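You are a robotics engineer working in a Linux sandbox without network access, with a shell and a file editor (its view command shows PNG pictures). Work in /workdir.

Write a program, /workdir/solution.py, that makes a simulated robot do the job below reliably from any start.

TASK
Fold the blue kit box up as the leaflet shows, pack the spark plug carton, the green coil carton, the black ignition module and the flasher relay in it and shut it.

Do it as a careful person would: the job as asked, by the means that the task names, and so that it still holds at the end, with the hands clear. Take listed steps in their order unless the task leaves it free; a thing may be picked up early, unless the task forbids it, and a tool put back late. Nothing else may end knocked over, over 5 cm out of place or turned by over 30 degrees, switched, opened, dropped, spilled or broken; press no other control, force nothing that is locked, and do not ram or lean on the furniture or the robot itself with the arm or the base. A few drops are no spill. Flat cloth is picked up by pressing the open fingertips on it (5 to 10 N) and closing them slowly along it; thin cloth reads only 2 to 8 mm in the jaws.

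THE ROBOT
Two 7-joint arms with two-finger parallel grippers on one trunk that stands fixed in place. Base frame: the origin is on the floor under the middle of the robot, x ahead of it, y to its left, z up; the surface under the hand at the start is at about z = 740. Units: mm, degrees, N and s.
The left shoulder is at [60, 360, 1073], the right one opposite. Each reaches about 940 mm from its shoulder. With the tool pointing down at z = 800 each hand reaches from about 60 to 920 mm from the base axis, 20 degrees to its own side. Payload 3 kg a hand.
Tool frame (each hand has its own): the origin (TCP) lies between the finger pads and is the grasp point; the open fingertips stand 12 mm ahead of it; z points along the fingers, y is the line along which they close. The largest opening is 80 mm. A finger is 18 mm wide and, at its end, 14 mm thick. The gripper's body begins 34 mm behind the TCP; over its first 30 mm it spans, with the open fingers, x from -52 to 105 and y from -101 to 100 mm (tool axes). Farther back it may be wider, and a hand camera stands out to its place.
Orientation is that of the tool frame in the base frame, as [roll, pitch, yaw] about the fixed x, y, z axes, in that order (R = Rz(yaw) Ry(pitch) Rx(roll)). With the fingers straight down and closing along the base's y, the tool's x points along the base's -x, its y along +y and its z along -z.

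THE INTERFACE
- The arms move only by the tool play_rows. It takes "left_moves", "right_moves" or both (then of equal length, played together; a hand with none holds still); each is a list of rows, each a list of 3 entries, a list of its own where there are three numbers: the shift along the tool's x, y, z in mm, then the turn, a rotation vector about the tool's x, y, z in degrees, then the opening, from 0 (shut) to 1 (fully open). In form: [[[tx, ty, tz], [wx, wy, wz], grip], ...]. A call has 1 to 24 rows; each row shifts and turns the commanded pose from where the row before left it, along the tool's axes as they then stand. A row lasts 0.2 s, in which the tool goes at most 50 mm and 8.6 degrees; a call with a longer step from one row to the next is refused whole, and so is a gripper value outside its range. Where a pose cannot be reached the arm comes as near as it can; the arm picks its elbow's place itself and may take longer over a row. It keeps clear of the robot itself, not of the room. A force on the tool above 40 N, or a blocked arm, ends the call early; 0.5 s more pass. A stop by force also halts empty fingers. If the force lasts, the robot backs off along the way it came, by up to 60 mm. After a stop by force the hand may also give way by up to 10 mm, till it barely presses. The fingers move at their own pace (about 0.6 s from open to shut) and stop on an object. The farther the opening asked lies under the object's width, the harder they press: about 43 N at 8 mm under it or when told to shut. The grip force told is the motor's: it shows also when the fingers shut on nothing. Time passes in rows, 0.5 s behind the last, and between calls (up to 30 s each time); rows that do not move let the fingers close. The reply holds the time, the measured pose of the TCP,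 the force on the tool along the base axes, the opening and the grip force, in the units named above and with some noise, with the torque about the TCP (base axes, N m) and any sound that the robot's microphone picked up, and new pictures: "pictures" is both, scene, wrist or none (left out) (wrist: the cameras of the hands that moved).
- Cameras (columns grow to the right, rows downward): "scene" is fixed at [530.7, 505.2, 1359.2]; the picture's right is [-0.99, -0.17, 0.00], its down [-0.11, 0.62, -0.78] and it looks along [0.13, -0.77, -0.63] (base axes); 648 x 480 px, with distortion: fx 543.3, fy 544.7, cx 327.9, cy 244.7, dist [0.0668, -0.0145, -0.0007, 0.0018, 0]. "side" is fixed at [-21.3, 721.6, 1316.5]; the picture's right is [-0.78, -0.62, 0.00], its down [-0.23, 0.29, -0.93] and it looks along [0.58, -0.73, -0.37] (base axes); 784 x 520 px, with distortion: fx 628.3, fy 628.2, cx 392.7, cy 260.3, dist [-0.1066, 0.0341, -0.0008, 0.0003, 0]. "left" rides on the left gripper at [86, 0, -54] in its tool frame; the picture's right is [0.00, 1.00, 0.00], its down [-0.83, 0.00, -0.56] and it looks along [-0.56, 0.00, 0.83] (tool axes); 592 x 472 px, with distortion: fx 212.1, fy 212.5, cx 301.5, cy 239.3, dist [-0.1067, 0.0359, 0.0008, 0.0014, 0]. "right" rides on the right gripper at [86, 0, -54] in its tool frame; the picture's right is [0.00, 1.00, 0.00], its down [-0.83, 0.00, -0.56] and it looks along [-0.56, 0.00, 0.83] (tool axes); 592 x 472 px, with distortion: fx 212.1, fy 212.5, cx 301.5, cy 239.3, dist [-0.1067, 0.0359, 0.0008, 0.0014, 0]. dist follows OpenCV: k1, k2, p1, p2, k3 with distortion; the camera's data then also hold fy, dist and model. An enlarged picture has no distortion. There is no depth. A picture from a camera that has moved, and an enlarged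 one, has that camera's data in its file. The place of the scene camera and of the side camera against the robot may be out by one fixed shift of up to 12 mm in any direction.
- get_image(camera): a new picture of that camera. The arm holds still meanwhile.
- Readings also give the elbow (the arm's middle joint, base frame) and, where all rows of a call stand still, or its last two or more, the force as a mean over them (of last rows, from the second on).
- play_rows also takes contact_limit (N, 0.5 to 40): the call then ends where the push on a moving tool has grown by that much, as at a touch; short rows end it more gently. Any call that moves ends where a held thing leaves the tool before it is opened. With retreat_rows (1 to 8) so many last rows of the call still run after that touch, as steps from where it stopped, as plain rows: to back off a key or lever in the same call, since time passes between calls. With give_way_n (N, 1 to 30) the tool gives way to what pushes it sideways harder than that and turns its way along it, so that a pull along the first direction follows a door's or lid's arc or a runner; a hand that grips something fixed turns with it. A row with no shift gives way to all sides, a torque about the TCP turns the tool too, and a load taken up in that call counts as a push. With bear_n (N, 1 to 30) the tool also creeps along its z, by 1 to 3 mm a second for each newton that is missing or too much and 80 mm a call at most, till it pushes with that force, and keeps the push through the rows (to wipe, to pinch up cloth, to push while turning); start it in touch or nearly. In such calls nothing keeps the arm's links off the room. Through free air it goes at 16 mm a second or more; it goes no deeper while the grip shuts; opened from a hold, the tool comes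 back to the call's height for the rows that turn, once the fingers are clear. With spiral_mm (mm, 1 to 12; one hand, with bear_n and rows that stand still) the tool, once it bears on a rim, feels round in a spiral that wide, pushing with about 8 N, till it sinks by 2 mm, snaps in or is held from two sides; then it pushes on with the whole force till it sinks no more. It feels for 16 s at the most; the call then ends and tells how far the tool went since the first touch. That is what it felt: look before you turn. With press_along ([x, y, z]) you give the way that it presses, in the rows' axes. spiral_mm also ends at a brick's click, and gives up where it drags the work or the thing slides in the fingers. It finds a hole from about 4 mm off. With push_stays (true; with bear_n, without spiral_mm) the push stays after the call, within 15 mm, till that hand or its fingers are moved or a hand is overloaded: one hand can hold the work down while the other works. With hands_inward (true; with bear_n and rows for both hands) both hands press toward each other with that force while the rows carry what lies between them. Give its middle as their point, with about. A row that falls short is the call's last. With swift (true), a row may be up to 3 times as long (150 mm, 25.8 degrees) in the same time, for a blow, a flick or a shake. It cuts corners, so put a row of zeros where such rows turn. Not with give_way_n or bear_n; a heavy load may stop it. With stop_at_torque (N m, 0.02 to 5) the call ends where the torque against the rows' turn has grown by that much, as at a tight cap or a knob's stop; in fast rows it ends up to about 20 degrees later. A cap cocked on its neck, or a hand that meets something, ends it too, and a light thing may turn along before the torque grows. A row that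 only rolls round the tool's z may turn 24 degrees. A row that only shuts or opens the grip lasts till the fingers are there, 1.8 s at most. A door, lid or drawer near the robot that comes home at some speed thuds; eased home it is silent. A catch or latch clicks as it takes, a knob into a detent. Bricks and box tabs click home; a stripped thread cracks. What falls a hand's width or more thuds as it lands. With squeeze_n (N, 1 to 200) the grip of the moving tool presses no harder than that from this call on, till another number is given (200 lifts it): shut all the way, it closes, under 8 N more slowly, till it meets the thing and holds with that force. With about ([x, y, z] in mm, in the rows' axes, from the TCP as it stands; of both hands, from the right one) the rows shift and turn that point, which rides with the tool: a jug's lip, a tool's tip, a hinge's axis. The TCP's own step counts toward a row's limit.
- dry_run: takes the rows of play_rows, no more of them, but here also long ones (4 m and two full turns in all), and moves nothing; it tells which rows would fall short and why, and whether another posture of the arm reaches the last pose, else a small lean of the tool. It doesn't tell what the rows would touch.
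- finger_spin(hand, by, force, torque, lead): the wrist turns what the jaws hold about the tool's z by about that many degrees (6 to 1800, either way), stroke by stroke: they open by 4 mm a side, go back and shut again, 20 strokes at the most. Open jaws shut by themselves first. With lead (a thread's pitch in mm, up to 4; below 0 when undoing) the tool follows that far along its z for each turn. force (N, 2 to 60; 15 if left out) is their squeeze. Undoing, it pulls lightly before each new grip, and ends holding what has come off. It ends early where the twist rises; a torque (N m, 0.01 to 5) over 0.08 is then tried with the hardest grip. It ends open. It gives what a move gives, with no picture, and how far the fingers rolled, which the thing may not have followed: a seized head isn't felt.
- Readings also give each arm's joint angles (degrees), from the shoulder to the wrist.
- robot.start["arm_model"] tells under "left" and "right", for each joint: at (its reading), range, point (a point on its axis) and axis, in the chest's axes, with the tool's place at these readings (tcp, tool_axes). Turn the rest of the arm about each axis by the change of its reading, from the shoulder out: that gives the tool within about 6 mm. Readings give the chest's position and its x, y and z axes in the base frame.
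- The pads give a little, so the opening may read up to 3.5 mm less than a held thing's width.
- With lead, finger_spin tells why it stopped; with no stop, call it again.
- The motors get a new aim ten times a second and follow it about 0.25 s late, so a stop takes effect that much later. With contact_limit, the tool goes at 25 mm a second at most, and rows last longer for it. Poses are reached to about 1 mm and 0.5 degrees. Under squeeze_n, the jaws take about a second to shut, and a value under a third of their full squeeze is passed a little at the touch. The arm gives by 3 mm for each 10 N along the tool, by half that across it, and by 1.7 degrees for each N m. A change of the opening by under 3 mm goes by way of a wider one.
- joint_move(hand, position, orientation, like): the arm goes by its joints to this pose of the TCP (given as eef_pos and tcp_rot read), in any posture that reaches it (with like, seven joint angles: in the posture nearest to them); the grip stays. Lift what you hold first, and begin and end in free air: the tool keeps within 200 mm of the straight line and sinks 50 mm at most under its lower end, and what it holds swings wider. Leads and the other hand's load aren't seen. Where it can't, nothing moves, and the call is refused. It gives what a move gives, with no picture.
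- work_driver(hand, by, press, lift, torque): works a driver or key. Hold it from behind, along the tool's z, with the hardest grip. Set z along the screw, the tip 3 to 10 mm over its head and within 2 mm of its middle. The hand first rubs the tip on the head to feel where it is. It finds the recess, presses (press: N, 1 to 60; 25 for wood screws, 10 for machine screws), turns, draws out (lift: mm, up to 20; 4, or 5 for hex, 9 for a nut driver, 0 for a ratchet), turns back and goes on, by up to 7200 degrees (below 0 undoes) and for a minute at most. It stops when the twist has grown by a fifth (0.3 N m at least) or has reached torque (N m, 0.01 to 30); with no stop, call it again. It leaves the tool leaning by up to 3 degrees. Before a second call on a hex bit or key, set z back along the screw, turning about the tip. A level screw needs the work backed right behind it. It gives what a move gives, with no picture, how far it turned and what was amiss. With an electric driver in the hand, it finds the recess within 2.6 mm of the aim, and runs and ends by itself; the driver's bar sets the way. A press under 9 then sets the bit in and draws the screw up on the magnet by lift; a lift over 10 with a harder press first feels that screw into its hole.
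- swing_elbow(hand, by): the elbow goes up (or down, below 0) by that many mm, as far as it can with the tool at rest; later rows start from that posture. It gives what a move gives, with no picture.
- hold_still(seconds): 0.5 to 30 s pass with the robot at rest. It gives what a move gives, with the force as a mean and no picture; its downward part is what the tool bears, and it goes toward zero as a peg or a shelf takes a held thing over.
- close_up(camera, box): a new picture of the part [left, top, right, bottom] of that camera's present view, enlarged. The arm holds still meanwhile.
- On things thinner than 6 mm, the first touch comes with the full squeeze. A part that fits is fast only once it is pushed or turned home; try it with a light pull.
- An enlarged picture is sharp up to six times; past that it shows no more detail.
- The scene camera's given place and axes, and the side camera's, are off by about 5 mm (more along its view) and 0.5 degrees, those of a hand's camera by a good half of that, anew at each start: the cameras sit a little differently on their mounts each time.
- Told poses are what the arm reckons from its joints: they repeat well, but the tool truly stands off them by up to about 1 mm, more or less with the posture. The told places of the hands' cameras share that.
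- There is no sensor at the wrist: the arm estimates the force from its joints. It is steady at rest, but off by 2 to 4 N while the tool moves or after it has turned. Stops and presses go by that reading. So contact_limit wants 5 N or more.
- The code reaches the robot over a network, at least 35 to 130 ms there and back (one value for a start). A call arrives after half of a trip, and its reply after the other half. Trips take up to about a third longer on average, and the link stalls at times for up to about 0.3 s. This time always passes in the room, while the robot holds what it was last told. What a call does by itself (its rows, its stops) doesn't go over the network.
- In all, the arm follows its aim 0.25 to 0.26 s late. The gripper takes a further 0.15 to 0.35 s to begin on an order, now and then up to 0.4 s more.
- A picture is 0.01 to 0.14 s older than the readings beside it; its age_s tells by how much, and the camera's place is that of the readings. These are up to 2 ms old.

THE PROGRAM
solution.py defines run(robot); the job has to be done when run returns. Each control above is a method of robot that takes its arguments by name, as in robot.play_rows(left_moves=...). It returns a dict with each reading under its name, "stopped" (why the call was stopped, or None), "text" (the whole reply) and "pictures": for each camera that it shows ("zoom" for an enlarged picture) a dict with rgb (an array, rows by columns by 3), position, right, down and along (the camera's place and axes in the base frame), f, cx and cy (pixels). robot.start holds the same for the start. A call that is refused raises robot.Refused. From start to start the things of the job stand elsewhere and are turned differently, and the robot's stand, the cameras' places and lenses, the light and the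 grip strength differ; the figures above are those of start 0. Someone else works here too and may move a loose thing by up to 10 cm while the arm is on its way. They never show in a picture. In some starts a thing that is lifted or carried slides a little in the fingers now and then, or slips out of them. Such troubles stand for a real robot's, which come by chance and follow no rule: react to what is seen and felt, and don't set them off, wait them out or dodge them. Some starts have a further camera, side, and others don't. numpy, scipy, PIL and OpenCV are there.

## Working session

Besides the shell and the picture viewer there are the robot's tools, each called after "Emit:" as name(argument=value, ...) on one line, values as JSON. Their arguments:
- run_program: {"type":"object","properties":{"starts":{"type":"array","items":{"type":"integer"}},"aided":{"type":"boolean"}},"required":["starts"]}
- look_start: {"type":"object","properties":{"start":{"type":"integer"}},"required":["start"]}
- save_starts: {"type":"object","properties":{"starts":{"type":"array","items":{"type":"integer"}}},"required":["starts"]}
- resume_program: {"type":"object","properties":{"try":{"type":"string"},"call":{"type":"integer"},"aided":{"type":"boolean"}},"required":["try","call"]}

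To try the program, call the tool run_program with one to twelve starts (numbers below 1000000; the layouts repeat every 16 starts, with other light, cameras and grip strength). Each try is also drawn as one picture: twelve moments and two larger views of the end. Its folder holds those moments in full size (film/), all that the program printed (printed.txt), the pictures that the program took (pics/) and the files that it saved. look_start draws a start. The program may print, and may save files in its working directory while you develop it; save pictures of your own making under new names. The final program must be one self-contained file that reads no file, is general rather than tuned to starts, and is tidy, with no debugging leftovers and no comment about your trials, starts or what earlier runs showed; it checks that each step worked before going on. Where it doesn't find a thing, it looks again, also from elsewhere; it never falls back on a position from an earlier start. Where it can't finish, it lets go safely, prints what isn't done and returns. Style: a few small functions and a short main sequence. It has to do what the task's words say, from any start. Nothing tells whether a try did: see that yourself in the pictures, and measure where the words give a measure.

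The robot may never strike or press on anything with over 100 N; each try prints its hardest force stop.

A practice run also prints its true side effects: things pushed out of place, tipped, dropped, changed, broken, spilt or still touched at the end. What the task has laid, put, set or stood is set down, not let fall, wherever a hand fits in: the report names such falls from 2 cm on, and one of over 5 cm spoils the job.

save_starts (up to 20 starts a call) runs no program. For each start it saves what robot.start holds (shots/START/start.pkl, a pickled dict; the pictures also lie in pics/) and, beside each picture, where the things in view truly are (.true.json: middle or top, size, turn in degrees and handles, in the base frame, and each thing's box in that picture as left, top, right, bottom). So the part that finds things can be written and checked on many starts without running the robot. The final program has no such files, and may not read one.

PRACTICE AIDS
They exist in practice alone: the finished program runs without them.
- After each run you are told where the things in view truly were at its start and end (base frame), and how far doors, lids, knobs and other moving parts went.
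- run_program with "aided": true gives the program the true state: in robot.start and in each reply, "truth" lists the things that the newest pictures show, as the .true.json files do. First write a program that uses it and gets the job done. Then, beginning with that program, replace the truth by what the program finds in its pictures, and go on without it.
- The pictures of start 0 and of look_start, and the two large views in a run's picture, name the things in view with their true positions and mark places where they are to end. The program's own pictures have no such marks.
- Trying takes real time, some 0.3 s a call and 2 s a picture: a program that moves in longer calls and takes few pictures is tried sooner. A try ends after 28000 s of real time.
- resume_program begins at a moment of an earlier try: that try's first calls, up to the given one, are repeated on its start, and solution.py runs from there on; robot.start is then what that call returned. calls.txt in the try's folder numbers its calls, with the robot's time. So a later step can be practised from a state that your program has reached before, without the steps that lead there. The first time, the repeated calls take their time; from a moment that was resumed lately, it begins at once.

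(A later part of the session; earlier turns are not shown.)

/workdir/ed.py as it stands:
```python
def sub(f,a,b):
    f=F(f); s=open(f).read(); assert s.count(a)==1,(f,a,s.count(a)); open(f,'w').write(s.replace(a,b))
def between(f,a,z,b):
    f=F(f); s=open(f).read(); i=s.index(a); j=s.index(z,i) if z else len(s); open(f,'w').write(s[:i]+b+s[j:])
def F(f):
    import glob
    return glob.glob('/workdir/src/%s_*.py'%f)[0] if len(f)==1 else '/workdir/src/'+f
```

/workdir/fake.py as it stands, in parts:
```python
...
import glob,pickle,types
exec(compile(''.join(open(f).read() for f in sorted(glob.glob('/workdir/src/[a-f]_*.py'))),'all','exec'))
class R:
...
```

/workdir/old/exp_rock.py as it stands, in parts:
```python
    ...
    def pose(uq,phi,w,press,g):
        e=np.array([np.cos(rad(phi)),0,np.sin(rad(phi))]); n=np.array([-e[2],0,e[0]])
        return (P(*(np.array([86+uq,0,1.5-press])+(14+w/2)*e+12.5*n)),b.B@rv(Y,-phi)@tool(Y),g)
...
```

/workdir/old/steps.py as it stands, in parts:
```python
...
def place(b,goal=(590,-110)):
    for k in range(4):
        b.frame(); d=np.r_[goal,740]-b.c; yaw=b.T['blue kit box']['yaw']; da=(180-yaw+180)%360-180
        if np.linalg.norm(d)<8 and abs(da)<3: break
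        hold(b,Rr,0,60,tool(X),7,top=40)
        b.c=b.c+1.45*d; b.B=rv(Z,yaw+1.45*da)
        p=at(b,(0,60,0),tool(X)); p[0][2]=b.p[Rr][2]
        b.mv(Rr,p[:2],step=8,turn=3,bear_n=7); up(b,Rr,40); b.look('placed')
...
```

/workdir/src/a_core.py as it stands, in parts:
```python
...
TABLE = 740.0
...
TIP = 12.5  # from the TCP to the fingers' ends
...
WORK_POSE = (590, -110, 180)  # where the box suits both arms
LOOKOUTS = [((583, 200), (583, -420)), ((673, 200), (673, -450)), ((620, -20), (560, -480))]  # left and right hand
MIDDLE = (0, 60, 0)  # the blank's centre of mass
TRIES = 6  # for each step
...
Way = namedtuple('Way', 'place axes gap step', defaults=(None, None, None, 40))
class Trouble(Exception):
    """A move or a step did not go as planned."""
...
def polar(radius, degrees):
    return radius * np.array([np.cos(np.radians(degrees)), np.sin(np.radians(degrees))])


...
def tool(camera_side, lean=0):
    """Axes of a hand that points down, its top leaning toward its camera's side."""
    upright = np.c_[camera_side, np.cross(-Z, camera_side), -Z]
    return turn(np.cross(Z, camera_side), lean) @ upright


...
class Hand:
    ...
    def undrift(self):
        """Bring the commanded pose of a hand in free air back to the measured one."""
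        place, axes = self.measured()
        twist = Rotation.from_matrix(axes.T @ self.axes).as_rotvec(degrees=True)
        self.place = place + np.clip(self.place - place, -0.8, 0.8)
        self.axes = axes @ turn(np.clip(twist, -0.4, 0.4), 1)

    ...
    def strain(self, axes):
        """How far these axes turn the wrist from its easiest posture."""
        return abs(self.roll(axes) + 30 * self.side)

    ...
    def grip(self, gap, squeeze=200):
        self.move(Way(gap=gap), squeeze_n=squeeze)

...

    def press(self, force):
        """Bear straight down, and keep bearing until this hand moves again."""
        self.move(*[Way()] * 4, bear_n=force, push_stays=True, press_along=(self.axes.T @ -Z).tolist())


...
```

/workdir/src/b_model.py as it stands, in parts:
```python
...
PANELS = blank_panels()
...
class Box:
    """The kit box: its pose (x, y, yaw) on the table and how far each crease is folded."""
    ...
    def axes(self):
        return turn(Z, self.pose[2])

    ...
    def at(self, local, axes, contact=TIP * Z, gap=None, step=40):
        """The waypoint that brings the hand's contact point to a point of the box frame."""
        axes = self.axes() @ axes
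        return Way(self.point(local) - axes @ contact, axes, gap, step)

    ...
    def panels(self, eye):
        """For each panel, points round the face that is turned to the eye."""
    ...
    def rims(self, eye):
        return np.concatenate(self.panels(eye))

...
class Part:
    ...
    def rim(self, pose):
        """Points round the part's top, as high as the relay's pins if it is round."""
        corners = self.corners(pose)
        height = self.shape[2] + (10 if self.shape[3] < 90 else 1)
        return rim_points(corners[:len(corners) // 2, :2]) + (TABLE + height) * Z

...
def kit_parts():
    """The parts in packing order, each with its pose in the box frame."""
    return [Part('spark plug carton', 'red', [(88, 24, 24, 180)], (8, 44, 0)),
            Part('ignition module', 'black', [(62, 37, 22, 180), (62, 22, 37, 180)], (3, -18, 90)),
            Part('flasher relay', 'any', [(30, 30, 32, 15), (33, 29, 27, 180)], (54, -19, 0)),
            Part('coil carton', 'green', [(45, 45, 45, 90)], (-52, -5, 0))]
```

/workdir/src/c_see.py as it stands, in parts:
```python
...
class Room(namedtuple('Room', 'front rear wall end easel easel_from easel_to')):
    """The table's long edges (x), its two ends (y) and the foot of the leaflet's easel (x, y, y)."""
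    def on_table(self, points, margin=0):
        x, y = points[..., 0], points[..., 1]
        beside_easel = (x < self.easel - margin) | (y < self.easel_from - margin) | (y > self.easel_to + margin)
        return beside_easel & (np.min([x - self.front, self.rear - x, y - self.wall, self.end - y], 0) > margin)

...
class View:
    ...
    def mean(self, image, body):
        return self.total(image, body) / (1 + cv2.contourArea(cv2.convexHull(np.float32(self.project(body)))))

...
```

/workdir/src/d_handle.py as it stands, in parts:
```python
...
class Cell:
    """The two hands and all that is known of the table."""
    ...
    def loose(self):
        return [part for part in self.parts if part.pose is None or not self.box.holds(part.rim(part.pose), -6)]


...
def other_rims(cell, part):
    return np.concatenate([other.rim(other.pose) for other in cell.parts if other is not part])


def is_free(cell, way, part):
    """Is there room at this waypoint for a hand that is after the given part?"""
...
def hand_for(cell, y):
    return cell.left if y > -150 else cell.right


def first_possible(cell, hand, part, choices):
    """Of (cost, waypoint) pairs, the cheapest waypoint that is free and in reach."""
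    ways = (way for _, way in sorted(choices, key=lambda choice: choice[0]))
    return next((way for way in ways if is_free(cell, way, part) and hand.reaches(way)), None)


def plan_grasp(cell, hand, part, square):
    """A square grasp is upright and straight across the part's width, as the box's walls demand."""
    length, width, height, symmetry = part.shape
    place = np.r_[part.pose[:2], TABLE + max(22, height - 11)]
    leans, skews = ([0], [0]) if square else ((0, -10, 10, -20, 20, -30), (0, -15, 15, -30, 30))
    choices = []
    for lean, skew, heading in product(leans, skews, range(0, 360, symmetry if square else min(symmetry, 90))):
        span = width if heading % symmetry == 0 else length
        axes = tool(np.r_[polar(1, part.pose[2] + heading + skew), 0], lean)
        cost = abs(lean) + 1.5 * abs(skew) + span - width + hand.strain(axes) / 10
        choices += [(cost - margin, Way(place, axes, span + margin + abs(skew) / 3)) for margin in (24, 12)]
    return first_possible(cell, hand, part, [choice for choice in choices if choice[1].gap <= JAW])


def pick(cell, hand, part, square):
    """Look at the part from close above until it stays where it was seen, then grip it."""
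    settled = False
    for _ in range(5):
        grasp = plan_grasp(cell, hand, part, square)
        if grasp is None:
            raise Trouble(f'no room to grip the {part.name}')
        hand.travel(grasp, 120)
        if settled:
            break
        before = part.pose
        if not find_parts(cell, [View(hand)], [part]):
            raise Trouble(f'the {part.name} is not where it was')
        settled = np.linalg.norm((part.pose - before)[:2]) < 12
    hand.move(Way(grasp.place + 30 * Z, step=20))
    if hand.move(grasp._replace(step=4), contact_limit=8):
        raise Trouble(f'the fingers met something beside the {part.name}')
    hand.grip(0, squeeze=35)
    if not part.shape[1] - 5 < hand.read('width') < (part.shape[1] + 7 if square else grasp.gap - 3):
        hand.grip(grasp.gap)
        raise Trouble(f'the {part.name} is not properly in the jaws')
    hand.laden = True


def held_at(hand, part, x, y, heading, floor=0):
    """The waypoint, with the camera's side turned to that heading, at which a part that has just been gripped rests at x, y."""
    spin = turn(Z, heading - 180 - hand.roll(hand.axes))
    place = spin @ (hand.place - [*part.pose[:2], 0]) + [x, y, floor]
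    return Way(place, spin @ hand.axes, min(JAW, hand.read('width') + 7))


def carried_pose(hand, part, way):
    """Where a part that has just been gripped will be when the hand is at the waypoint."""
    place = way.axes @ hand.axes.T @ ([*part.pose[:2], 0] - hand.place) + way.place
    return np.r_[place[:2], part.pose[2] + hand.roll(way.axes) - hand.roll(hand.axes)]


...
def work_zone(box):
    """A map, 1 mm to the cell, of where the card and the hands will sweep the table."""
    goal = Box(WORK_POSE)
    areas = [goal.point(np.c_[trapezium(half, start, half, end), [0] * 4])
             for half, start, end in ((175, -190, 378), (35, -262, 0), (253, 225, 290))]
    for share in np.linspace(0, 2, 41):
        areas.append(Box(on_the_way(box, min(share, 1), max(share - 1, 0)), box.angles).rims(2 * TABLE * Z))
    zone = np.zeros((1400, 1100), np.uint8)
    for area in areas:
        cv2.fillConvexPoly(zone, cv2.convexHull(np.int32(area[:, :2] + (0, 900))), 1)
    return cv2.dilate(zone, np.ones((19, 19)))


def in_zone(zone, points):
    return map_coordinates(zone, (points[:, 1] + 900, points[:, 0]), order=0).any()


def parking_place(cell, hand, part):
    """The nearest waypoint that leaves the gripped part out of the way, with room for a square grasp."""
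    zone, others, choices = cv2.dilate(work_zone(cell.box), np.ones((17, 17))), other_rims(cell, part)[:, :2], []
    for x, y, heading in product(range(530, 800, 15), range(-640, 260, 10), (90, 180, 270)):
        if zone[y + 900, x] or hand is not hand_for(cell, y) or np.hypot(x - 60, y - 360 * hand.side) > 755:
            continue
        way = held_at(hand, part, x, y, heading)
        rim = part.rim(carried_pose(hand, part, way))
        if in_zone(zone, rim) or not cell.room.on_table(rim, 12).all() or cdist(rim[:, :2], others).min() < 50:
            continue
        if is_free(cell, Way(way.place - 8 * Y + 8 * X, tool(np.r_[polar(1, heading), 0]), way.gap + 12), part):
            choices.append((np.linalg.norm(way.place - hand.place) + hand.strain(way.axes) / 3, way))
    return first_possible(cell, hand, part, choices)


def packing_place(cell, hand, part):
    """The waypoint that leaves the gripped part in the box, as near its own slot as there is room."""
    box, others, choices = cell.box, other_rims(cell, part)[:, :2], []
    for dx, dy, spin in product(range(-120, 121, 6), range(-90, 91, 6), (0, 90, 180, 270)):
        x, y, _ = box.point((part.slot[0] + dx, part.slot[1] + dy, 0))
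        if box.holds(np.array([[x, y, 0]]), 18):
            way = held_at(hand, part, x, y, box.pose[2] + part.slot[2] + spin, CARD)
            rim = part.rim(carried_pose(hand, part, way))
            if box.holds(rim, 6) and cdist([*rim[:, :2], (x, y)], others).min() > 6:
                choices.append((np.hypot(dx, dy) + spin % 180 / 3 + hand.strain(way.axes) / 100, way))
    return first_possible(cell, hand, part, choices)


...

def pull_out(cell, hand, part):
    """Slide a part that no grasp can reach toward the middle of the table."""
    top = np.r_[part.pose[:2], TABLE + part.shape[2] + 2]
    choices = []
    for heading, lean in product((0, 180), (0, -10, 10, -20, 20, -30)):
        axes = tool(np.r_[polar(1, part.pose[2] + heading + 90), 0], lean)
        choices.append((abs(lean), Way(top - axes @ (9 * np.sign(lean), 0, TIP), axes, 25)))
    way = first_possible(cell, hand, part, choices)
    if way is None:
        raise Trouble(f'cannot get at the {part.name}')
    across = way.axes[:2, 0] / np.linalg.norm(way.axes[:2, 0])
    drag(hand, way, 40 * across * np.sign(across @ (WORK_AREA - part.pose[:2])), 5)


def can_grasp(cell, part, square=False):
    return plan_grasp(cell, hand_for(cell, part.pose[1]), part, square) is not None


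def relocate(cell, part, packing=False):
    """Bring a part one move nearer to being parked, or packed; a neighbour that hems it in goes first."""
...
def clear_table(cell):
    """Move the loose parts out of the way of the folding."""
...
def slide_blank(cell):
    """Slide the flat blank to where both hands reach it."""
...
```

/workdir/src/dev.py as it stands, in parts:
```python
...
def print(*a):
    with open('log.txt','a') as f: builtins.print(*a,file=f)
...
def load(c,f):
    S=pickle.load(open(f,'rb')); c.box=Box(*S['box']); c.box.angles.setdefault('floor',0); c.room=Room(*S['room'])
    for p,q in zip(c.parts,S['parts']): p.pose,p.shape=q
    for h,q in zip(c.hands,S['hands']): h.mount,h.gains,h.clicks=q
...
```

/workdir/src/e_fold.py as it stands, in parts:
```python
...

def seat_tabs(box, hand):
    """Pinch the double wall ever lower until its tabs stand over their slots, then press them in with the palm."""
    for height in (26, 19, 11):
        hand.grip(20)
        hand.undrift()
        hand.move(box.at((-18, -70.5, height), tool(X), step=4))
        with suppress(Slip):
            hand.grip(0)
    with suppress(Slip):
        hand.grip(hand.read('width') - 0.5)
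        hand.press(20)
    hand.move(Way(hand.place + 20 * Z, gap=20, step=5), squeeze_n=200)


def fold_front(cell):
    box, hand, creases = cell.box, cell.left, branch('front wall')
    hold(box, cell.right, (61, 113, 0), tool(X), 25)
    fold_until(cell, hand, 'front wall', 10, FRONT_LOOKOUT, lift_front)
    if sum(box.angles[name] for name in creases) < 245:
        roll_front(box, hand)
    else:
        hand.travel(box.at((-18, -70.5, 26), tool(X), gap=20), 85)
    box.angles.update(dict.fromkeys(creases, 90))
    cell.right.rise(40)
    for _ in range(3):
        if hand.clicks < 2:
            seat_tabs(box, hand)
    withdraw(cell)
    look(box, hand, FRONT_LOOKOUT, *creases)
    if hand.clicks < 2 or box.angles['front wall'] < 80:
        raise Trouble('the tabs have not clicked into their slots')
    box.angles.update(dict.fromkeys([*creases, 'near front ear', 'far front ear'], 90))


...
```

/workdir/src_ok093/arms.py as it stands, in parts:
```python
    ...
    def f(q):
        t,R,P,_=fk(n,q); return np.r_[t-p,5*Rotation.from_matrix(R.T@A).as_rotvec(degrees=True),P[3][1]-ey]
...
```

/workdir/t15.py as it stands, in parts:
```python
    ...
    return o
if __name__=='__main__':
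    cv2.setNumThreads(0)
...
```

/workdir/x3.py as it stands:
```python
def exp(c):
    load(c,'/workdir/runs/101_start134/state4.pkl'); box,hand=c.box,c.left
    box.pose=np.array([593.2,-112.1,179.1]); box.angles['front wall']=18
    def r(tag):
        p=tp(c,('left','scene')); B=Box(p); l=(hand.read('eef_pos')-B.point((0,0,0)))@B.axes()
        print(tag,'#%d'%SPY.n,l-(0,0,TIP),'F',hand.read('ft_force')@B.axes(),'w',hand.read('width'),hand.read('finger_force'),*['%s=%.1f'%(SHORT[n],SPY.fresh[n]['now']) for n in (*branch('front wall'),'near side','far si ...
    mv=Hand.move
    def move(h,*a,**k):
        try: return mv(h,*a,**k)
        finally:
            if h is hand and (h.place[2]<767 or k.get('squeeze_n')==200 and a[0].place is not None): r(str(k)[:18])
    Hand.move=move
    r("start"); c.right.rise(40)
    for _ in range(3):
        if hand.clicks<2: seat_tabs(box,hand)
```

Emit:
resume_program(try="101_start134", call=399, aided=true)

```text
start 134: the program ran to its end; ended at 673 s after 47 calls; force stops 0; side effects: none; picture: runs/105_start134/film.png
truly, at the start (base frame, mm): blue kit box middle [661.0, -204.0, 741.0], turned 157.0 degrees; spark plug carton middle [594.0, -546.0, 753.0], turned -117.0 degrees; blue kit box inside top [660.0, -205.0, 742.0], turned 157.0 degrees; green coil carton middle [710.0, -534.0, 762.0], turned -67.0 degrees; black ignition module middle [608.0, 148.0, 751.0], turned -167.0 degrees; flasher relay middle [760.0, -6.0, 760.0], turned -57.0 degrees; blue kit box right lid wing middle [487.0, -348.0, 741.0], turned to 0.0 degrees (shut 90.0, open 0.0); blue kit box lid flap middle [545.0, -471.0, 741.0], turned to -0.0 degrees (shut 90.0, open 0.0); blue kit box lid middle [582.0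, -385.0, 741.0], turned to -0.0 degrees (shut 90.0, open 0.0); blue kit box right back ear middle [519.0, -251.0, 741.0], turned to 0.0 degrees (shut 90.0, open 0.0); blue kit box right front ear middle [599.0, -67.0, 741.0], turned to -0.0 degrees (shut 90.0, open 0.0); blue kit box back wall middle [621.0, -296.0, 741.0], turned to 0.0 degrees (shut 90.0, open 0.0); blue kit box left lid wing middle [675.0, -430.0, 741.0], turned to 0.0 degrees (shut 90.0, open 0.0); blue kit box right side middle [558.0, -160.0, 741.0], turned to -0.0 degrees (shut 90.0, open 0.0); blue kit box inner wall middle [723.0, -60.0, 741.0], turned to -0.0 degrees (shut 90.0, open 0.0); blue kit box wall top middle [712.0, -86.0, 741.0], turned to -0.0 degrees (shut 90.0, open 0.0)
truly, at the end (base frame, mm): blue kit box middle [594.0, -113.0, 741.0], turned 179.0 degrees; spark plug carton middle [589.0, -551.0, 752.0], turned 180.0 degrees; blue kit box inside top [594.0, -114.0, 742.0], turned 179.0 degrees; green coil carton middle [710.0, -534.0, 762.0], turned -67.0 degrees; black ignition module middle [665.0, 150.0, 751.0], turned 91.0 degrees; flasher relay middle [755.0, 120.0, 760.0], turned -28.0 degrees; blue kit box inner wall middle [595.0, -44.0, 768.0], turned to 90.7 degrees (shut 90.0, open 0.0); blue kit box front wall middle [595.0, -38.0, 767.0], turned to 89.5 degrees (shut 90.0, open 0.0); blue kit box wall top middle [595.0, -41.0, 793.0], turned to 88.5 degrees (shut 90.0, open 0.0); blue kit box right back ear middle [495.0, -210.0, 767.0], turned to -22.6 degrees (shut 90.0, open 0.0); blue kit box back wall middle [592.0, -214.0, 741.0], turned to -0.1 degrees (shut 90.0, open 0.0); blue kit box right front ear middle [537.0, -40.0, 767.0], turned to 89.6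 degrees (shut 90.0, open 0.0); blue kit box left side middle [680.0, -114.0, 767.0], turned to 89.2 degrees (shut 90.0, open 0.0); blue kit box lid middle [591.0, -311.0, 741.0], turned to 0.1 degrees (shut 90.0, open 0.0); blue kit box right lid wing middle [488.0, -313.0, 741.0], turned to 0.4 degrees (shut 90.0, open 0.0); blue kit box right side middle [507.0, -112.0, 767.0], turned to 89.2 degrees (shut 90.0, open 0.0)
truly, parts that move: blue kit box right lid wing turns from 90 (shut) to 0 (open) degrees: 0 at the start, 0 to 0.4 on the way, 0.4 at the end; blue kit box lid flap turns from 90 (shut) to 0 (open) degrees: -0 at the start, -0 to -0 on the way, -0 at the end; blue kit box lid turns from 90 (shut) to 0 (open) degrees: -0 at the start, -0 to 0.1 on the way, 0.1 at the end; blue kit box right back ear turns from 90 (shut) to 0 (open) degrees: 0 at the start, -22.7 to 0 on the way, -22.6 at the end; blue kit box right front ear turns from 90 (shut) to 0 (open) degrees: -0 at the start, -0 to 89.6 on the way, 89.6 at the end; blue kit box back wall turns from 90 (shut) to 0 (open) degrees: 0 at the start, -0.2 to 0.1 on the way, -0.1 at the end; blue kit box left lid wing turns from 90 (shut) to 0 (open) degrees: 0 at the start, 0 to 0 on the way, 0 at the end; blue kit box right side turns from 90 (shut) to 0 (open) degrees: -0 at the start, -0 to 89.2 on the way, 89.2 at the end
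```

```bash
cd /workdir && cut -c1-200 runs/105_*/log.txt | tr -s ' ' | sed 's/.squeeze_n.: //'
```

```text
start #2 [-16.8 -72.6 26.6] F [0.8 1.2 3. ] w 8.6 0.8 FW=89.6 WT=73.3 IW=104.4 NS=88.7 FS=88.7
 drift #3 r [ 2.4 -0.4 9.4]
{} #13 [-17.8 -66.1 11.9] F [0.9 2.1 1.8] w 20.5 0.2 FW=88.8 WT=77.9 IW=85.1 NS=88.7 FS=88.7
{200} #16 [-18.7 -73.1 11.8] F [0.7 2.6 0.9] w 6.2 27.0 FW=89.8 WT=72.2 IW=108.1 NS=88.6 FS=88.6
{200} #19 [-18.7 -73.1 11.9] F [0.7 2.8 0.9] w 6.2 26.0 FW=89.8 WT=72.2 IW=108.1 NS=88.6 FS=88.6
{'bear_n': 20, 'pu #22 [-18.8 -72.3 11.3] F [ 7. -1.1 19.9] w 6.2 26.4 FW=90.0 WT=73.2 IW=107.1 NS=88.7 FS=88.7
{200} #25 [-18.4 -73.3 21.8] F [0.7 0.2 1.5] w 20.2 0.0 FW=89.6 WT=73.4 IW=105.5 NS=88.8 FS=88.8
 drift #26 l [ 0.4 -0.9 9.2]
{} #35 [-17.5 -66.2 10.1] F [-1.1 0.4 1.8] w 20.5 0.8 FW=88.8 WT=76.9 IW=86.7 NS=88.7 FS=88.7
{200} #38 [-17.4 -72.2 10.1] F [-0.5 -0.1 0.5] w 6.2 18.7 FW=90.0 WT=71.9 IW=108.4 NS=88.7 FS=88.7
{200} #41 [-17.4 -72.2 10.1] F [-0.5 -0. 0.7] w 6.2 18.7 FW=89.9 WT=71.9 IW=108.3 NS=88.7 FS=88.7
{'bear_n': 20, 'pu #44 [-17.5 -72.5 9.2] F [ 3. -3.5 19.2] w 6.2 19.1 FW=90.0 WT=78.8 IW=101.6 NS=88.9 FS=88.9
 #45 t=673 None ['heard: click, click'] l [611.3 -40.9 772.2] F[-0.7 -1. 1.6] w20.2
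{200} #47 [-16. -72.4 19.7] F [0.7 1. 1.6] w 20.2 0.0 FW=89.5 WT=88.5 IW=90.7 NS=89.2 FS=89.2
```

```bash
cd /workdir && cat > e1.py <<'F'
from ed import *
between('e','def seat_tabs(','def fold_front(','''def seat_tabs(box, hand):
    """Pinch the double wall ever lower until its tabs stand over their slots, then press them in with the palm."""
    for height in (26, 19, 8):
        hand.grip(20)
        hand.undrift()
        hand.move(box.at((-18, -70.5, height), tool(X), step=4))
        with suppress(Slip):
            hand.grip(0)
    for gap in (0, 10):
        with suppress(Slip):
            hand.press(20, gap)
    hand.move(Way(hand.place + 20 * Z, gap=20, step=5))


''')
sub('a','def press(self, force):','def press(self, force, gap=None):')
sub('a','self.move(*[Way()] * 4, bear_n','self.move(*[Way(gap=gap)] * 4, bear_n')
F
python3 e1.py; sed -i "s/ or k.get('squeeze_n')==200 and a\[0\].place is not None/ or a[0].step==5/" x3.py; ./mx x3.py
```

```text
(no output)
```

Emit:
resume_program(try="101_start134", call=399, aided=true)

```text
start 134: the program ran to its end; ended at 649 s after 25 calls; force stops 0; side effects: none; picture: runs/106_start134/film.png
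truly, at the start (base frame, mm): blue kit box middle [661.0, -204.0, 741.0], turned 157.0 degrees; spark plug carton middle [594.0, -546.0, 753.0], turned -117.0 degrees; blue kit box inside top [660.0, -205.0, 742.0], turned 157.0 degrees; green coil carton middle [710.0, -534.0, 762.0], turned -67.0 degrees; black ignition module middle [608.0, 148.0, 751.0], turned -167.0 degrees; flasher relay middle [760.0, -6.0, 760.0], turned -57.0 degrees; blue kit box right lid wing middle [487.0, -348.0, 741.0], turned to 0.0 degrees (shut 90.0, open 0.0); blue kit box lid flap middle [545.0, -471.0, 741.0], turned to -0.0 degrees (shut 90.0, open 0.0); blue kit box lid middle [582.0, -385.0, 741.0], turned to -0.0 degrees (shut 90.0, open 0.0); blue kit box right back ear middle [519.0, -251.0, 741.0], turned to 0.0 degrees (shut 90.0, open 0.0); blue kit box right front ear middle [599.0, -67.0, 741.0], turned to -0.0 degrees (shut 90.0, open 0.0); blue kit box back wall middle [621.0, -296.0, 741.0], turned to 0.0 degrees (shut 90.0, open 0.0); blue kit box left lid wing middle [675.0, -430.0, 741.0], turned to 0.0 degrees (shut 90.0, open 0.0); blue kit box right side middle [558.0, -160.0, 741.0], turned to -0.0 degrees (shut 90.0, open 0.0); blue kit box inner wall middle [723.0, -60.0, 741.0], turned to -0.0 degrees (shut 90.0, open 0.0); blue kit box wall top middle [712.0, -86.0, 741.0], turned to -0.0 degrees (shut 90.0, open 0.0)
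truly, at the end (base frame, mm): blue kit box middle [593.0, -115.0, 741.0], turned 180.0 degrees; spark plug carton middle [589.0, -551.0, 752.0], turned 180.0 degrees; blue kit box inside top [593.0, -116.0, 742.0], turned 180.0 degrees; green coil carton middle [710.0, -534.0, 762.0], turned -67.0 degrees; black ignition module middle [665.0, 150.0, 751.0], turned 91.0 degrees; flasher relay middle [755.0, 120.0, 760.0], turned -28.0 degrees; blue kit box front wall middle [594.0, -40.0, 767.0], turned to 89.5 degrees (shut 90.0, open 0.0); blue kit box inner wall middle [594.0, -45.0, 767.0], turned to 89.0 degrees (shut 90.0, open 0.0); blue kit box wall top middle [594.0, -42.0, 793.0], turned to 90.2 degrees (shut 90.0, open 0.0); blue kit box right back ear middle [495.0, -212.0, 767.0], turned to -22.6 degrees (shut 90.0, open 0.0); blue kit box back wall middle [592.0, -216.0, 741.0], turned to -0.1 degrees (shut 90.0, open 0.0); blue kit box left side middle [680.0, -116.0, 767.0], turned to 89.3 degrees (shut 90.0, open 0.0); blue kit box lid middle [592.0, -313.0, 741.0], turned to 0.0 degrees (shut 90.0, open 0.0); blue kit box right lid wing middle [489.0, -315.0, 741.0], turned to 0.4 degrees (shut 90.0, open 0.0); blue kit box right side middle [507.0, -114.0, 767.0], turned to 89.3 degrees (shut 90.0, open 0.0); blue kit box left back ear middle [687.0, -214.0, 767.0], turned to -16.8 degrees (shut 90.0, open 0.0)
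truly, parts that move: blue kit box right lid wing turns from 90 (shut) to 0 (open) degrees: 0 at the start, 0 to 0.4 on the way, 0.4 at the end; blue kit box lid flap turns from 90 (shut) to 0 (open) degrees: -0 at the start, -0 to -0 on the way, -0 at the end; blue kit box lid turns from 90 (shut) to 0 (open) degrees: -0 at the start, -0 to -0 on the way, 0 at the end; blue kit box right back ear turns from 90 (shut) to 0 (open) degrees: 0 at the start, -22.7 to 0 on the way, -22.6 at the end; blue kit box right front ear turns from 90 (shut) to 0 (open) degrees: -0 at the start, -0 to 89.6 on the way, 89.5 at the end; blue kit box back wall turns from 90 (shut) to 0 (open) degrees: 0 at the start, -0.1 to 0.1 on the way, -0.1 at the end; blue kit box left lid wing turns from 90 (shut) to 0 (open) degrees: 0 at the start, 0 to 0.3 on the way, 0.3 at the end; blue kit box right side turns from 90 (shut) to 0 (open) degrees: -0 at the start, -0 to 89.3 on the way, 89.3 at the end
```

```bash
cd /workdir && cut -c1-200 runs/106_*/log.txt | tr -s ' ' | sed 's/.squeeze_n.: //'
```

```text
start #2 [-16.8 -72.6 26.6] F [0.8 1.2 3. ] w 8.6 0.8 FW=89.6 WT=73.3 IW=104.4 NS=88.7 FS=88.7
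 drift #3 r [ 2.4 -0.4 9.4]
{} #13 [-18.2 -65.7 9. ] F [2. 2.6 3.7] w 20.5 0.4 FW=88.9 WT=81.4 IW=82.4 NS=88.7 FS=88.7
{200} #16 [-18.4 -72.3 9.6] F [0.7 2.8 3.5] w 6.2 20.6 FW=89.9 WT=73.6 IW=106.7 NS=88.9 FS=88.9
{'bear_n': 20, 'pu #19 [-17.6 -73. 9.2] F [ 5.7 -2.6 18.7] w 6.2 20.4 FW=90.1 WT=78.5 IW=101.9 NS=88.9 FS=88.9
 #20 t=647 None ['heard: click, click'] l [613.3 -43.5 760.3] F[-3.2 1.1 20.3] w10.3
{'bear_n': 20, 'pu #22 [-18. -71.8 7.8] F [ 3.2 -1. 20.3] w 10.3 0.1 FW=90.5 WT=90.3 NS=89.3 FS=89.3
{} #25 [-19.1 -73.2 17.5] F [0.6 0.7 0.8] w 20.2 0.1 FW=89.5 WT=90.2 IW=89.0 NS=89.3 FS=89.3
```

```bash
cd /workdir; python3 - <<'F'
import glob,re,pickle,numpy as np
rows=[]
for d in sorted(glob.glob('runs/09[258]_*')+glob.glob('runs/10[01]_*')):
    n=int(d.split('start')[1]); f=sorted(glob.glob(d+'/d*_parts.pkl'))[0]; D=pickle.load(open(f,'rb')); r=np.array(D['room']); T=D['T']
    o=''
    for k in ('blue kit box','spark plug carton','coil carton','ignition module','flasher relay'):
        t=T.get(k); o+=' (%d,%d,%d)'%(t['centre'][0]-r[0],t['centre'][1]-r[2],t['yaw']) if t else ' -'
    rows.append((n%16,n,'%d %d len%d es%d,%d,%d'%(r[0],r[2],r[3]-r[2],r[4]-r[0],r[5]-r[2],r[6]-r[2]),o))
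for r in sorted(set(rows)): print(*r)
F
```

```text
Traceback (most recent call last):
  File "<stdin>", line 8, in <module>
IndexError: index 6 is out of bounds for axis 0 with size 6
```

```bash
cd /workdir && python3 - <<'F'
import glob,re,pickle,numpy as np
rows={}
for d in sorted(glob.glob('runs/09[58]_*')+glob.glob('runs/10[01]_*')):
    n=int(d.split('start')[1]); f=sorted(glob.glob(d+'/d*_parts.pkl'))[0]; D=pickle.load(open(f,'rb')); r=np.array(D['room']); T=D['T']
    o=''
    for k in ('blue kit box','spark plug carton','coil carton','ignition module','flasher relay'):
        t=T.get(k); o+=' (%d,%d,%d)'%(t['centre'][0]-r[0],t['centre'][1]-r[2],t['yaw']) if t else ' -'
    rows[n]=(n%16,n,'%d %d len%d es%d,%d,%d'%(r[0],r[2],r[3]-r[2],r[4]-r[0],r[5]-r[2],r[6]-r[2]),o)
for r in sorted(rows.values()): print(*r)
F
```

```text
0 112 502 -693 len903 es352,263,733  (200,501,160) (95,175,42) (295,152,-87) (68,801,87) (303,768,-27)
0 128 502 -687 len891 es346,257,727  (200,495,160) (95,169,42) (295,146,-87) (68,795,87) (303,762,-27)
1 113 502 -687 len894 es343,191,664  (147,531,-179) (227,154,65) (231,52,-160) (85,772,155) (163,784,-6)
2 114 505 -642 len900 es361,239,706  (203,619,-178) (24,405,-108) (258,175,-178) (328,812,53) (34,528,10)
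2 130 502 -645 len906 es361,242,715  (206,622,-178) (27,408,-108) (261,178,-178) (331,815,53) (37,531,10)
3 115 502 -690 len900 es352,197,670  (187,565,161) (226,174,-90) (231,72,147) (46,819,132) (187,817,-75)
3 131 505 -693 len906 es352,197,673  (184,568,161) (223,177,-90) (228,75,147) (43,822,132) (184,820,-75)
4 116 502 -636 len888 es334,248,718  (189,534,164) (303,140,-141) (144,151,96) (260,833,96) (98,797,-24)
4 132 502 -639 len900 es340,257,721  (189,537,164) (303,143,-141) (144,154,96) (260,836,96) (98,800,-24)
5 117 505 -636 len894 es346,215,676  (153,499,171) (99,163,-158) (266,150,-46) (123,815,121) (68,717,-32)
5 133 505 -645 len906 es346,215,685  (153,508,171) (99,172,-158) (266,159,-46) (123,824,121) (68,726,-32)
6 118 502 -696 len903 es367,191,664  (159,492,157) (92,150,-117) (208,162,-67) (106,844,-167) (258,690,-57)
6 134 502 -696 len894 es367,191,664  (159,492,157) (92,150,-117) (208,162,-67) (106,844,-167) (258,690,-57)
7 119 505 -645 len900 es361,239,709  (159,500,165) (224,98,150) (107,156,-21) (130,879,-114) (32,848,-53)
7 135 502 -645 len894 es358,239,703  (162,500,165) (227,98,150) (110,156,-21) (133,879,-114) (35,848,-53)
8 120 505 -693 len897 es367,362,826  (187,600,177) (371,182,-179) (153,192,-29) (85,833,46) (246,843,35)
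8 136 502 -693 len891 es367,365,823  (190,600,177) (374,182,-179) (156,192,-29) (88,833,46) (249,843,35)
9 121 502 -642 len903 es361,122,598  (165,424,-6) (225,131,-112) (68,96,-95) (171,824,-128) (45,773,-85)
9 137 502 -645 len906 es364,125,601  (165,427,-6) (225,134,-112) (68,99,-95) (171,827,-128) (45,776,-85)
10 106 499 -684 len888 es343,221,694  (216,503,-179) (138,140,-169) (243,167,-105) (385,816,145) (271,723,-83)
10 122 499 -690 len888 es334,227,694  (216,509,-179) (138,146,-169) (243,173,-105) (385,822,145) (271,729,-83)
10 138 502 -693 len894 es343,221,700  (213,512,-179) (135,149,-169) (240,176,-105) (382,825,145) (268,732,-83)
11 123 502 -636 len900 es334,182,649  (193,607,164) (176,111,-135) (285,196,-99) (45,820,57) (132,805,13)
12 124 496 -642 len900 es340,305,775  (197,589,-177) (277,233,55) (185,50,-145) (217,863,-13) (57,807,101)
13 125 505 -636 len897 es322,203,676  (170,448,-179) (121,157,3) (254,102,-13) (138,814,-38) (279,761,-126)
14 126 505 -690 len906 es331,284,757  (192,518,-169) (48,65,82) (151,133,24) (181,808,-149) (101,789,-37)
15 127 502 -648 len903 es334,284,754  (170,588,172) (145,88,175) (129,206,40) (84,823,-83) (181,833,-2)
```

```bash
cd /workdir && cat > mc.py <<'F'
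import sys,glob,multiprocessing as mp,collections
exec(''.join(open(f).read() for f in sorted(glob.glob('src/[a-f]_*.py'))))
class FH(Hand):
    def __init__(s,n): s.name,s.side=n,1 if n=='left' else -1; s.place=np.array([583,200*s.side,1000.]); s.axes=tool(-X); s.gap=80; s.w=80
    def read(s,k): return s.w
    def reaches(s,way): return np.linalg.norm(way.place-300*way.axes[:,2]-(60,360*s.side,1073))<=770
def scene(seed):
    g=np.random.default_rng(seed); c=Cell.__new__(Cell); c.left,c.right=c.hands=FH('left'),FH('right'); c.g=g; c.log=[]
    wall=g.uniform(-700,-630); e=wall+g.uniform(120,365); c.room=Room(502,1027,wall,wall+g.uniform(888,906),502+g.uniform(322,367),e,e+470)
    while True:
        flip=g.random()<.15
        c.box=Box((502+g.uniform(145,220),wall+g.uniform(440,625)-120*flip,g.uniform(155,200)+180*flip))
        if c.room.on_table(c.box.rims(Z),-45).all() and c.box.rims(Z)[:,0].max()<c.room.easel+5: break
    c.parts=kit_parts(); pts=c.box.rims(Z)[:,:2]; hulls=[np.float32(p[:,:2]) for p in c.box.panels(Z)]
    for p in c.parts:
        anyw=g.random()<.1
        while True:
            y=g.uniform(50,880) if anyw else g.uniform(50,240) if 'carton' in p.name else g.uniform(690,880)
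            p.pose=np.array([502+g.uniform(24,385),wall+y,g.uniform(0,360)]); r=p.rim(p.pose)
            if c.room.on_table(r,0).all() and cdist(r[:,:2],pts).min()>15 and all(cv2.pointPolygonTest(h,tuple(p.pose[:2]),False)<0 for h in hulls) and min(np.hypot(p.pose[0]-60,p.pose[1]-s*360) for s in (1,-1))<860: break
        pts=np.r_[pts,r[:,:2]]
    return c
def survey(c):
    for p in c.loose(): p.pose=p.pose+c.g.normal(0,1,3)
def pick(c,h,p,square):
    w=plan_grasp(c,h,p,square); h.place,h.axes=w.place,w.axes; h.w=p.shape[1] if abs(w.axes[:2,1]@polar(1,p.pose[2]))<.7 else p.shape[0]
def put(c,h,p,w):
    if w is None: raise Trouble(f'no room to set the {p.name} down')
    p.pose=carried_pose(h,p,w); c.log.append((p.name[:5],*map(int,p.pose[:2])))
def drag(h,w,s,f):
    if f==7: return
    p=min(C.parts,key=lambda p:np.linalg.norm(p.pose[:2]-w.place[:2])); p.pose[:2]+=0.8*s; C.log.append(('pull',p.name[:5]))
def one(seed):
    global C
    C=c=scene(seed); st='slide'; info=(np.int32(c.room).tolist(),np.int32(c.box.pose).tolist(),[np.int32(p.pose).tolist() for p in c.parts])
    def att(f):
        for k in range(3):
            try: return f()
            except Trouble:
                survey(c)
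                if k==2: raise
    def pk():
        for _ in range(14):
            if c.loose(): relocate(c,c.loose()[0],packing=True)
        if c.loose(): raise Trouble('not packed')
    try:
        att(lambda:slide_blank(c)); st='square'; c.box.angles['near side' if c.box.axes()[0,0]<0 else 'far side']=90; att(lambda:clear_table(c))
        c.box.pose=np.array(WORK_POSE)+(6,-5,0.); c.box.angles.update({n:90 for n in PANELS if n!='floor'}); c.box.angles.update({'back wall':33,'lid':0,'flap':44}); st='pack'
        att(pk)
    except Trouble as e: return seed,st,str(e),info,c.log
    return seed,'ok',len(c.log)
if __name__=='__main__':
    cv2.setNumThreads(1)
    with mp.Pool() as P: R=P.map(one,range(int(sys.argv[1])),1)
    print(collections.Counter(r[1:3] for r in R))
    for r in [r for r in R if r[1]!='ok'][:int(sys.argv[2])]: print(*r[:4],r[4][:6])
F
nproc; export OMP_NUM_THREADS=1; time python3 mc.py 100 0
```

```text
2
Counter({('ok', 7): 29, ('ok', 6): 19, ('pack', 'cannot get at the spark plug carton'): 18, ('ok', 8): 12, ('pack', 'cannot get at the coil carton'): 6, ('ok', 9): 4, ('pack', 'no room to set the ignition module down'): 3, ('ok', 5): 3, ('slide', 'no room to set the coil carton down'): 1, ('pack', 'cannot get at the ignition module'): 1, ('pack', 'not packed'): 1, ('slide', 'no room to set the ignition module down'): 1, ('slide', 'no room to set the flasher relay down'): 1, ('pack', 'no room to set the spark plug carton down'): 1})
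real	2m23.431s
user	4m43.191s
sys	0m0.227s
```

```bash
cd /workdir && export OMP_NUM_THREADS=1; sed -i "s/return seed,st,str(e),info,c.log/return seed,st,str(e),info[0],[np.int32(p.pose).tolist() for p in c.loose()],c.log/; s/print(\*r\[:4\],r\[4\]\[:6\])/print(str([r[0],r[1],r[2][-22:-5],r[3][2:],r[4],r[5][-3:]]).replace(' ','').replace(chr(39),''))/" mc.py; python3 mc.py 60 24
```

```text
Counter({('ok', 7): 17, ('ok', 6): 15, ('pack', 'cannot get at the spark plug carton'): 8, ('ok', 8): 5, ('ok', 9): 4, ('pack', 'cannot get at the coil carton'): 4, ('pack', 'no room to set the ignition module down'): 2, ('slide', 'no room to set the coil carton down'): 1, ('pack', 'cannot get at the ignition module'): 1, ('pack', 'not packed'): 1, ('slide', 'no room to set the ignition module down'): 1, ('ok', 5): 1})
[0,pack,thesparkplugc,[-655,233,824,-469,0],[[892,-531,349],[774,160,141],[846,130,333],[634,-525,179]],[(coil,635,-530)]]
[4,pack,thesparkplugc,[-633,271,827,-388,81],[[903,-415,128],[588,227,218],[769,238,49],[713,-530,271]],[(coil,710,-530),(pull,spark)]]
[7,slide,tthecoilcarton,[-656,245,834,-316,153],[[586,-567,219],[713,-574,166],[710,153,179],[797,-486,32]],[]]
[8,pack,eignitionmodule,[-677,216,859,-315,154],[[817,43,153],[748,130,234],[596,-622,139]],[(spark,620,-530),(spark,588,-159)]]
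[11,pack,getatthecoilc,[-691,207,825,-448,21],[[886,-507,169]],[(spark,588,-159),(ignit,593,-97),(flash,542,-96)]]
[12,pack,thesparkplugc,[-682,208,832,-330,139],[[621,-611,150],[807,135,72],[666,148,375],[682,-531,85]],[(coil,680,-530),(flash,665,150)]]
[13,pack,attheignitionm,[-639,263,835,-309,160],[[877,194,193],[539,240,215],[607,-568,199]],[(pull,spark),(spark,785,-520),(spark,588,-159)]]
[17,pack,thesparkplugc,[-640,257,840,-481,-11],[[621,-589,212],[561,187,181],[748,116,199],[742,-529,-89]],[(coil,740,-530),(ignit,560,190)]]
[18,pack,eignitionmodule,[-672,221,827,-376,93],[[871,186,8],[748,146,225],[811,-502,0]],[(spark,588,-159)]]
[23,pack,getatthecoilc,[-651,238,829,-374,95],[[871,-578,170]],[(spark,588,-159),(ignit,593,-97),(flash,542,-96)]]
[25,pack,thesparkplugc,[-688,203,840,-568,-98],[[803,-595,327],[809,116,99],[663,171,132],[687,-571,0]],[(flash,665,170)]]
[28,pack,notp,[-640,261,825,-303,166],[[769,129,87],[770,228,290],[605,-543,-73]],[(ignit,770,130),(ignit,770,130),(ignit,770,130)]]
[30,pack,thesparkplugc,[-683,206,850,-458,11],[[872,-616,158],[677,119,181],[821,37,326],[571,-549,233]],[(ignit,680,120)]]
[32,pack,getatthecoilc,[-688,206,838,-428,41],[[859,-618,95]],[(ignit,785,160),(ignit,593,-97),(flash,542,-96)]]
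[34,slide,eignitionmodule,[-699,192,853,-366,103],[[752,109,1],[535,21,288],[647,166,231],[596,-547,120]],[(spark,755,110)]]
[43,pack,getatthecoilc,[-654,234,861,-523,-53],[[826,-606,164]],[(spark,588,-159),(ignit,593,-97),(flash,542,-96)]]
[44,pack,thesparkplugc,[-691,203,867,-508,-38],[[869,-521,147],[782,175,10],[710,172,71],[637,-602,351]],[]]
[49,pack,thesparkplugc,[-674,220,852,-409,60],[[848,-600,227],[864,150,204],[811,-504,16],[539,-548,37]],[]]
```

```bash
cd /workdir && cp -r src src_101 && cat > e1.py <<'F'
from ed import *
sub('d','''def first_possible(cell, hand, part, choices):
    """Of (cost, waypoint) pairs, the cheapest waypoint that is free and in reach."""''','''def first_possible(cell, hand, part, choices, suits=bool):
    """Of (cost, waypoint) pairs, the cheapest waypoint that is free, suits and is in reach."""''')
sub('d',"is_free(cell, way, part) and hand.reaches(way)), None)","is_free(cell, way, part) and suits(way) and hand.reaches(way)), None)")
sub('d',"def plan_grasp(cell, hand, part, square):","def plan_grasp(cell, hand, part, pose, square):")
sub('d',"place = np.r_[part.pose[:2], TABLE + max(22","place = np.r_[pose[:2], TABLE + max(22")
sub('d',"polar(1, part.pose[2] + heading + skew)","polar(1, pose[2] + heading + skew)")
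sub('d',"grasp = plan_grasp(cell, hand, part, square)","grasp = plan_grasp(cell, hand, part, part.pose, square)")
sub('d',"part.pose[1]), part, square)","part.pose[1]), part, part.pose, square)")
sub('d',"y > -150 else","y > DIVIDE else")
sub('a',"MIDDLE = ","DIVIDE = -150  # parts left of this y are the left hand's\nMIDDLE = ")
sub('d',"    goal = Box(WORK_POSE)\n","    goal, front = Box(WORK_POSE), -130 if box.angles['front wall'] > 70 else -190\n")
sub('d',"((175, -190, 378), (35, -262, 0),","((175, front, 378), (35, front - 72, 0),")
between('d','def parking_place(','def packing_place(','''def parking_place(cell, hand, part):
    """The nearest waypoint that leaves the gripped part out of the way, with room for a square grasp.

    The last resort is a place on the flat blank, from where the other hand takes the part.
    """
    def can_grasp_again(way):
        return plan_grasp(cell, hand, part, carried_pose(hand, part, way) + (8, -8, 0), square=True)
    zone, others, choices = cv2.dilate(work_zone(cell.box), np.ones((17, 17))), other_rims(cell, part)[:, :2], []
    for x, y, heading in product(range(530, 800, 15), range(-640, 260, 10), (90, 180, 270)):
        if zone[y + 900, x] or hand is not hand_for(cell, y) or np.hypot(x - 60, y - 360 * hand.side) > 755:
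            continue
        way = held_at(hand, part, x, y, heading)
        rim = part.rim(carried_pose(hand, part, way))
        spacing = min(50, cdist(rim[:, :2], others).min())
        if spacing > 20 and not in_zone(zone, rim) and cell.room.on_table(rim, 12).all():
            choices.append((np.linalg.norm(way.place - hand.place) + hand.strain(way.axes) / 3 - 20 * spacing, way))
    if max(cell.box.angles.values()) < 10:
        choices.append((np.inf, held_at(hand, part, 570, DIVIDE - 15 * hand.side, 180)))
    return first_possible(cell, hand, part, choices, can_grasp_again)


''')
between('d','def pull_out(','def can_grasp(cell','''def pull_out(cell, hand, part):
    """Slide a part that no grasp can reach toward the robot and away from the wall."""
    top, choices = part.rim(part.pose).mean(0), []
    for heading, lean in product(range(0, 360, 15), (0, -10, 10, -20, 20, -30, -40)):
        axes = tool(np.r_[polar(1, heading), 0], lean)
        choices.append((abs(lean) + hand.strain(axes) / 10, Way(top - axes @ (9 * np.sign(lean), 0, TIP), axes, 8)))
    way = first_possible(cell, hand, part, choices)
    if way is None:
        raise Trouble(f'cannot get at the {part.name}')
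    drag(hand, way, np.clip((740 - top[0], cell.room.wall + 150 - top[1]), (-50, 0), (0, 50)), 5)


''')
F
python3 e1.py; sed -i 's/plan_grasp(c,h,p,square)/plan_grasp(c,h,p,p.pose,square)/' mc.py; export OMP_NUM_THREADS=1; time python3 mc.py 200 24
```

```text
Counter({('ok', 7): 74, ('ok', 6): 38, ('ok', 8): 37, ('pack', 'cannot get at the spark plug carton'): 13, ('ok', 5): 11, ('ok', 9): 8, ('pack', 'cannot get at the coil carton'): 8, ('pack', 'no room to set the spark plug carton down'): 7, ('pack', 'no room to set the ignition module down'): 2, ('ok', 10): 1, ('pack', 'not packed'): 1})
[0,pack,thesparkplugc,[-655,233,824,-469,0],[[892,-531,349],[774,160,141],[846,130,333],[634,-525,179]],[(coil,635,-530)]]
[17,pack,sparkplugcarton,[-640,257,840,-481,-11],[[622,-551,212],[561,187,179],[749,115,201],[741,-529,-89]],[(coil,740,-530),(ignit,560,190),(pull,spark)]]
[43,pack,getatthecoilc,[-654,234,861,-523,-53],[[826,-606,164]],[(spark,588,-159),(ignit,593,-97),(flash,542,-96)]]
[44,pack,thesparkplugc,[-691,203,867,-508,-38],[[869,-521,147],[782,175,10],[710,172,71],[637,-602,351]],[]]
[64,pack,sparkplugcarton,[-633,255,838,-385,84],[[676,-535,202],[879,132,24],[805,168,250],[843,-480,85]],[(pull,spark)]]
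[73,pack,thesparkplugc,[-665,227,868,-471,-1],[[869,-594,8],[604,194,357],[824,151,355],[720,160,57]],[(ignit,605,190)]]
[80,pack,thesparkplugc,[-648,240,850,-523,-53],[[830,-567,111],[736,143,236],[827,74,177],[666,-529,85]],[(coil,665,-530)]]
[81,pack,thesparkplugc,[-669,234,851,-497,-27],[[858,-611,261],[609,189,181],[692,122,103],[623,-567,118]],[(flash,695,120),(ignit,605,190)]]
[86,pack,thesparkplugc,[-656,242,840,-493,-23],[[870,-528,221],[604,189,354],[799,210,310],[752,-543,-120]],[(ignit,605,190),(coil,755,-540)]]
[92,pack,getatthecoilc,[-657,236,839,-519,-49],[[844,-557,356]],[(spark,588,-159),(ignit,593,-97),(flash,542,-96)]]
[93,pack,thesparkplugc,[-631,265,843,-377,92],[[880,-578,363],[832,191,336],[881,243,209],[668,-552,65]],[]]
[97,pack,sparkplugcarton,[-652,244,868,-426,43],[[622,-601,229],[746,202,281],[574,-528,-28],[782,-531,183]],[(coil,785,-530),(flash,575,-530)]]
[101,pack,thesparkplugc,[-633,268,850,-425,44],[[847,-576,205],[832,106,296],[873,145,304],[870,-477,280]],[]]
[104,pack,sparkplugcarton,[-641,250,829,-351,118],[[776,-539,21],[827,183,315],[696,163,40],[803,-449,354]],[]]
[106,pack,sparkplugcarton,[-631,258,844,-501,-31],[[740,-530,27],[668,200,187],[556,189,30],[634,-557,182]],[(flash,560,190),(coil,635,-560),(pull,spark)]]
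[114,pack,sparkplugcarton,[-649,246,855,-494,-24],[[581,-537,6],[560,201,339],[831,135,154],[803,-593,352]],[(pull,spark)]]
[117,pack,thesparkplugc,[-638,260,840,-480,-10],[[845,-586,326],[649,191,178],[543,190,285],[685,-571,15]],[(flash,545,190),(ignit,650,190)]]
[123,pack,thesparkplugc,[-652,239,832,-519,-49],[[814,-555,184],[856,174,228],[604,203,310],[696,-540,87]],[(coil,695,-540)]]
[127,pack,thesparkplugc,[-695,197,864,-524,-54],[[856,-635,67],[788,158,180],[689,178,314],[598,-534,308]],[(ignit,785,160)]]
[137,pack,getatthecoilc,[-639,255,852,-452,17],[[857,-590,31]],[(ignit,593,-97),(flash,785,150),(flash,542,-96)]]
[139,pack,getatthecoilc,[-670,219,827,-409,60],[[871,-611,31]],[(ignit,785,150),(ignit,593,-97),(flash,542,-96)]]
[144,pack,getatthecoilc,[-644,248,828,-509,-39],[[827,-556,332]],[(ignit,593,-97),(flash,785,150),(flash,542,-96)]]
[146,pack,thesparkplugc,[-643,251,839,-431,38],[[868,-534,119],[821,128,126],[668,159,315],[547,-530,270]],[(coil,545,-530),(flash,665,160)]]
[147,pack,eignitionmodule,[-630,268,848,-319,150],[[550,-536,340],[542,191,357],[651,-541,185]],[(spark,785,-540),(spark,588,-159),(pull,ignit)]]
real	5m39.014s
user	11m11.248s
sys	0m0.358s
```

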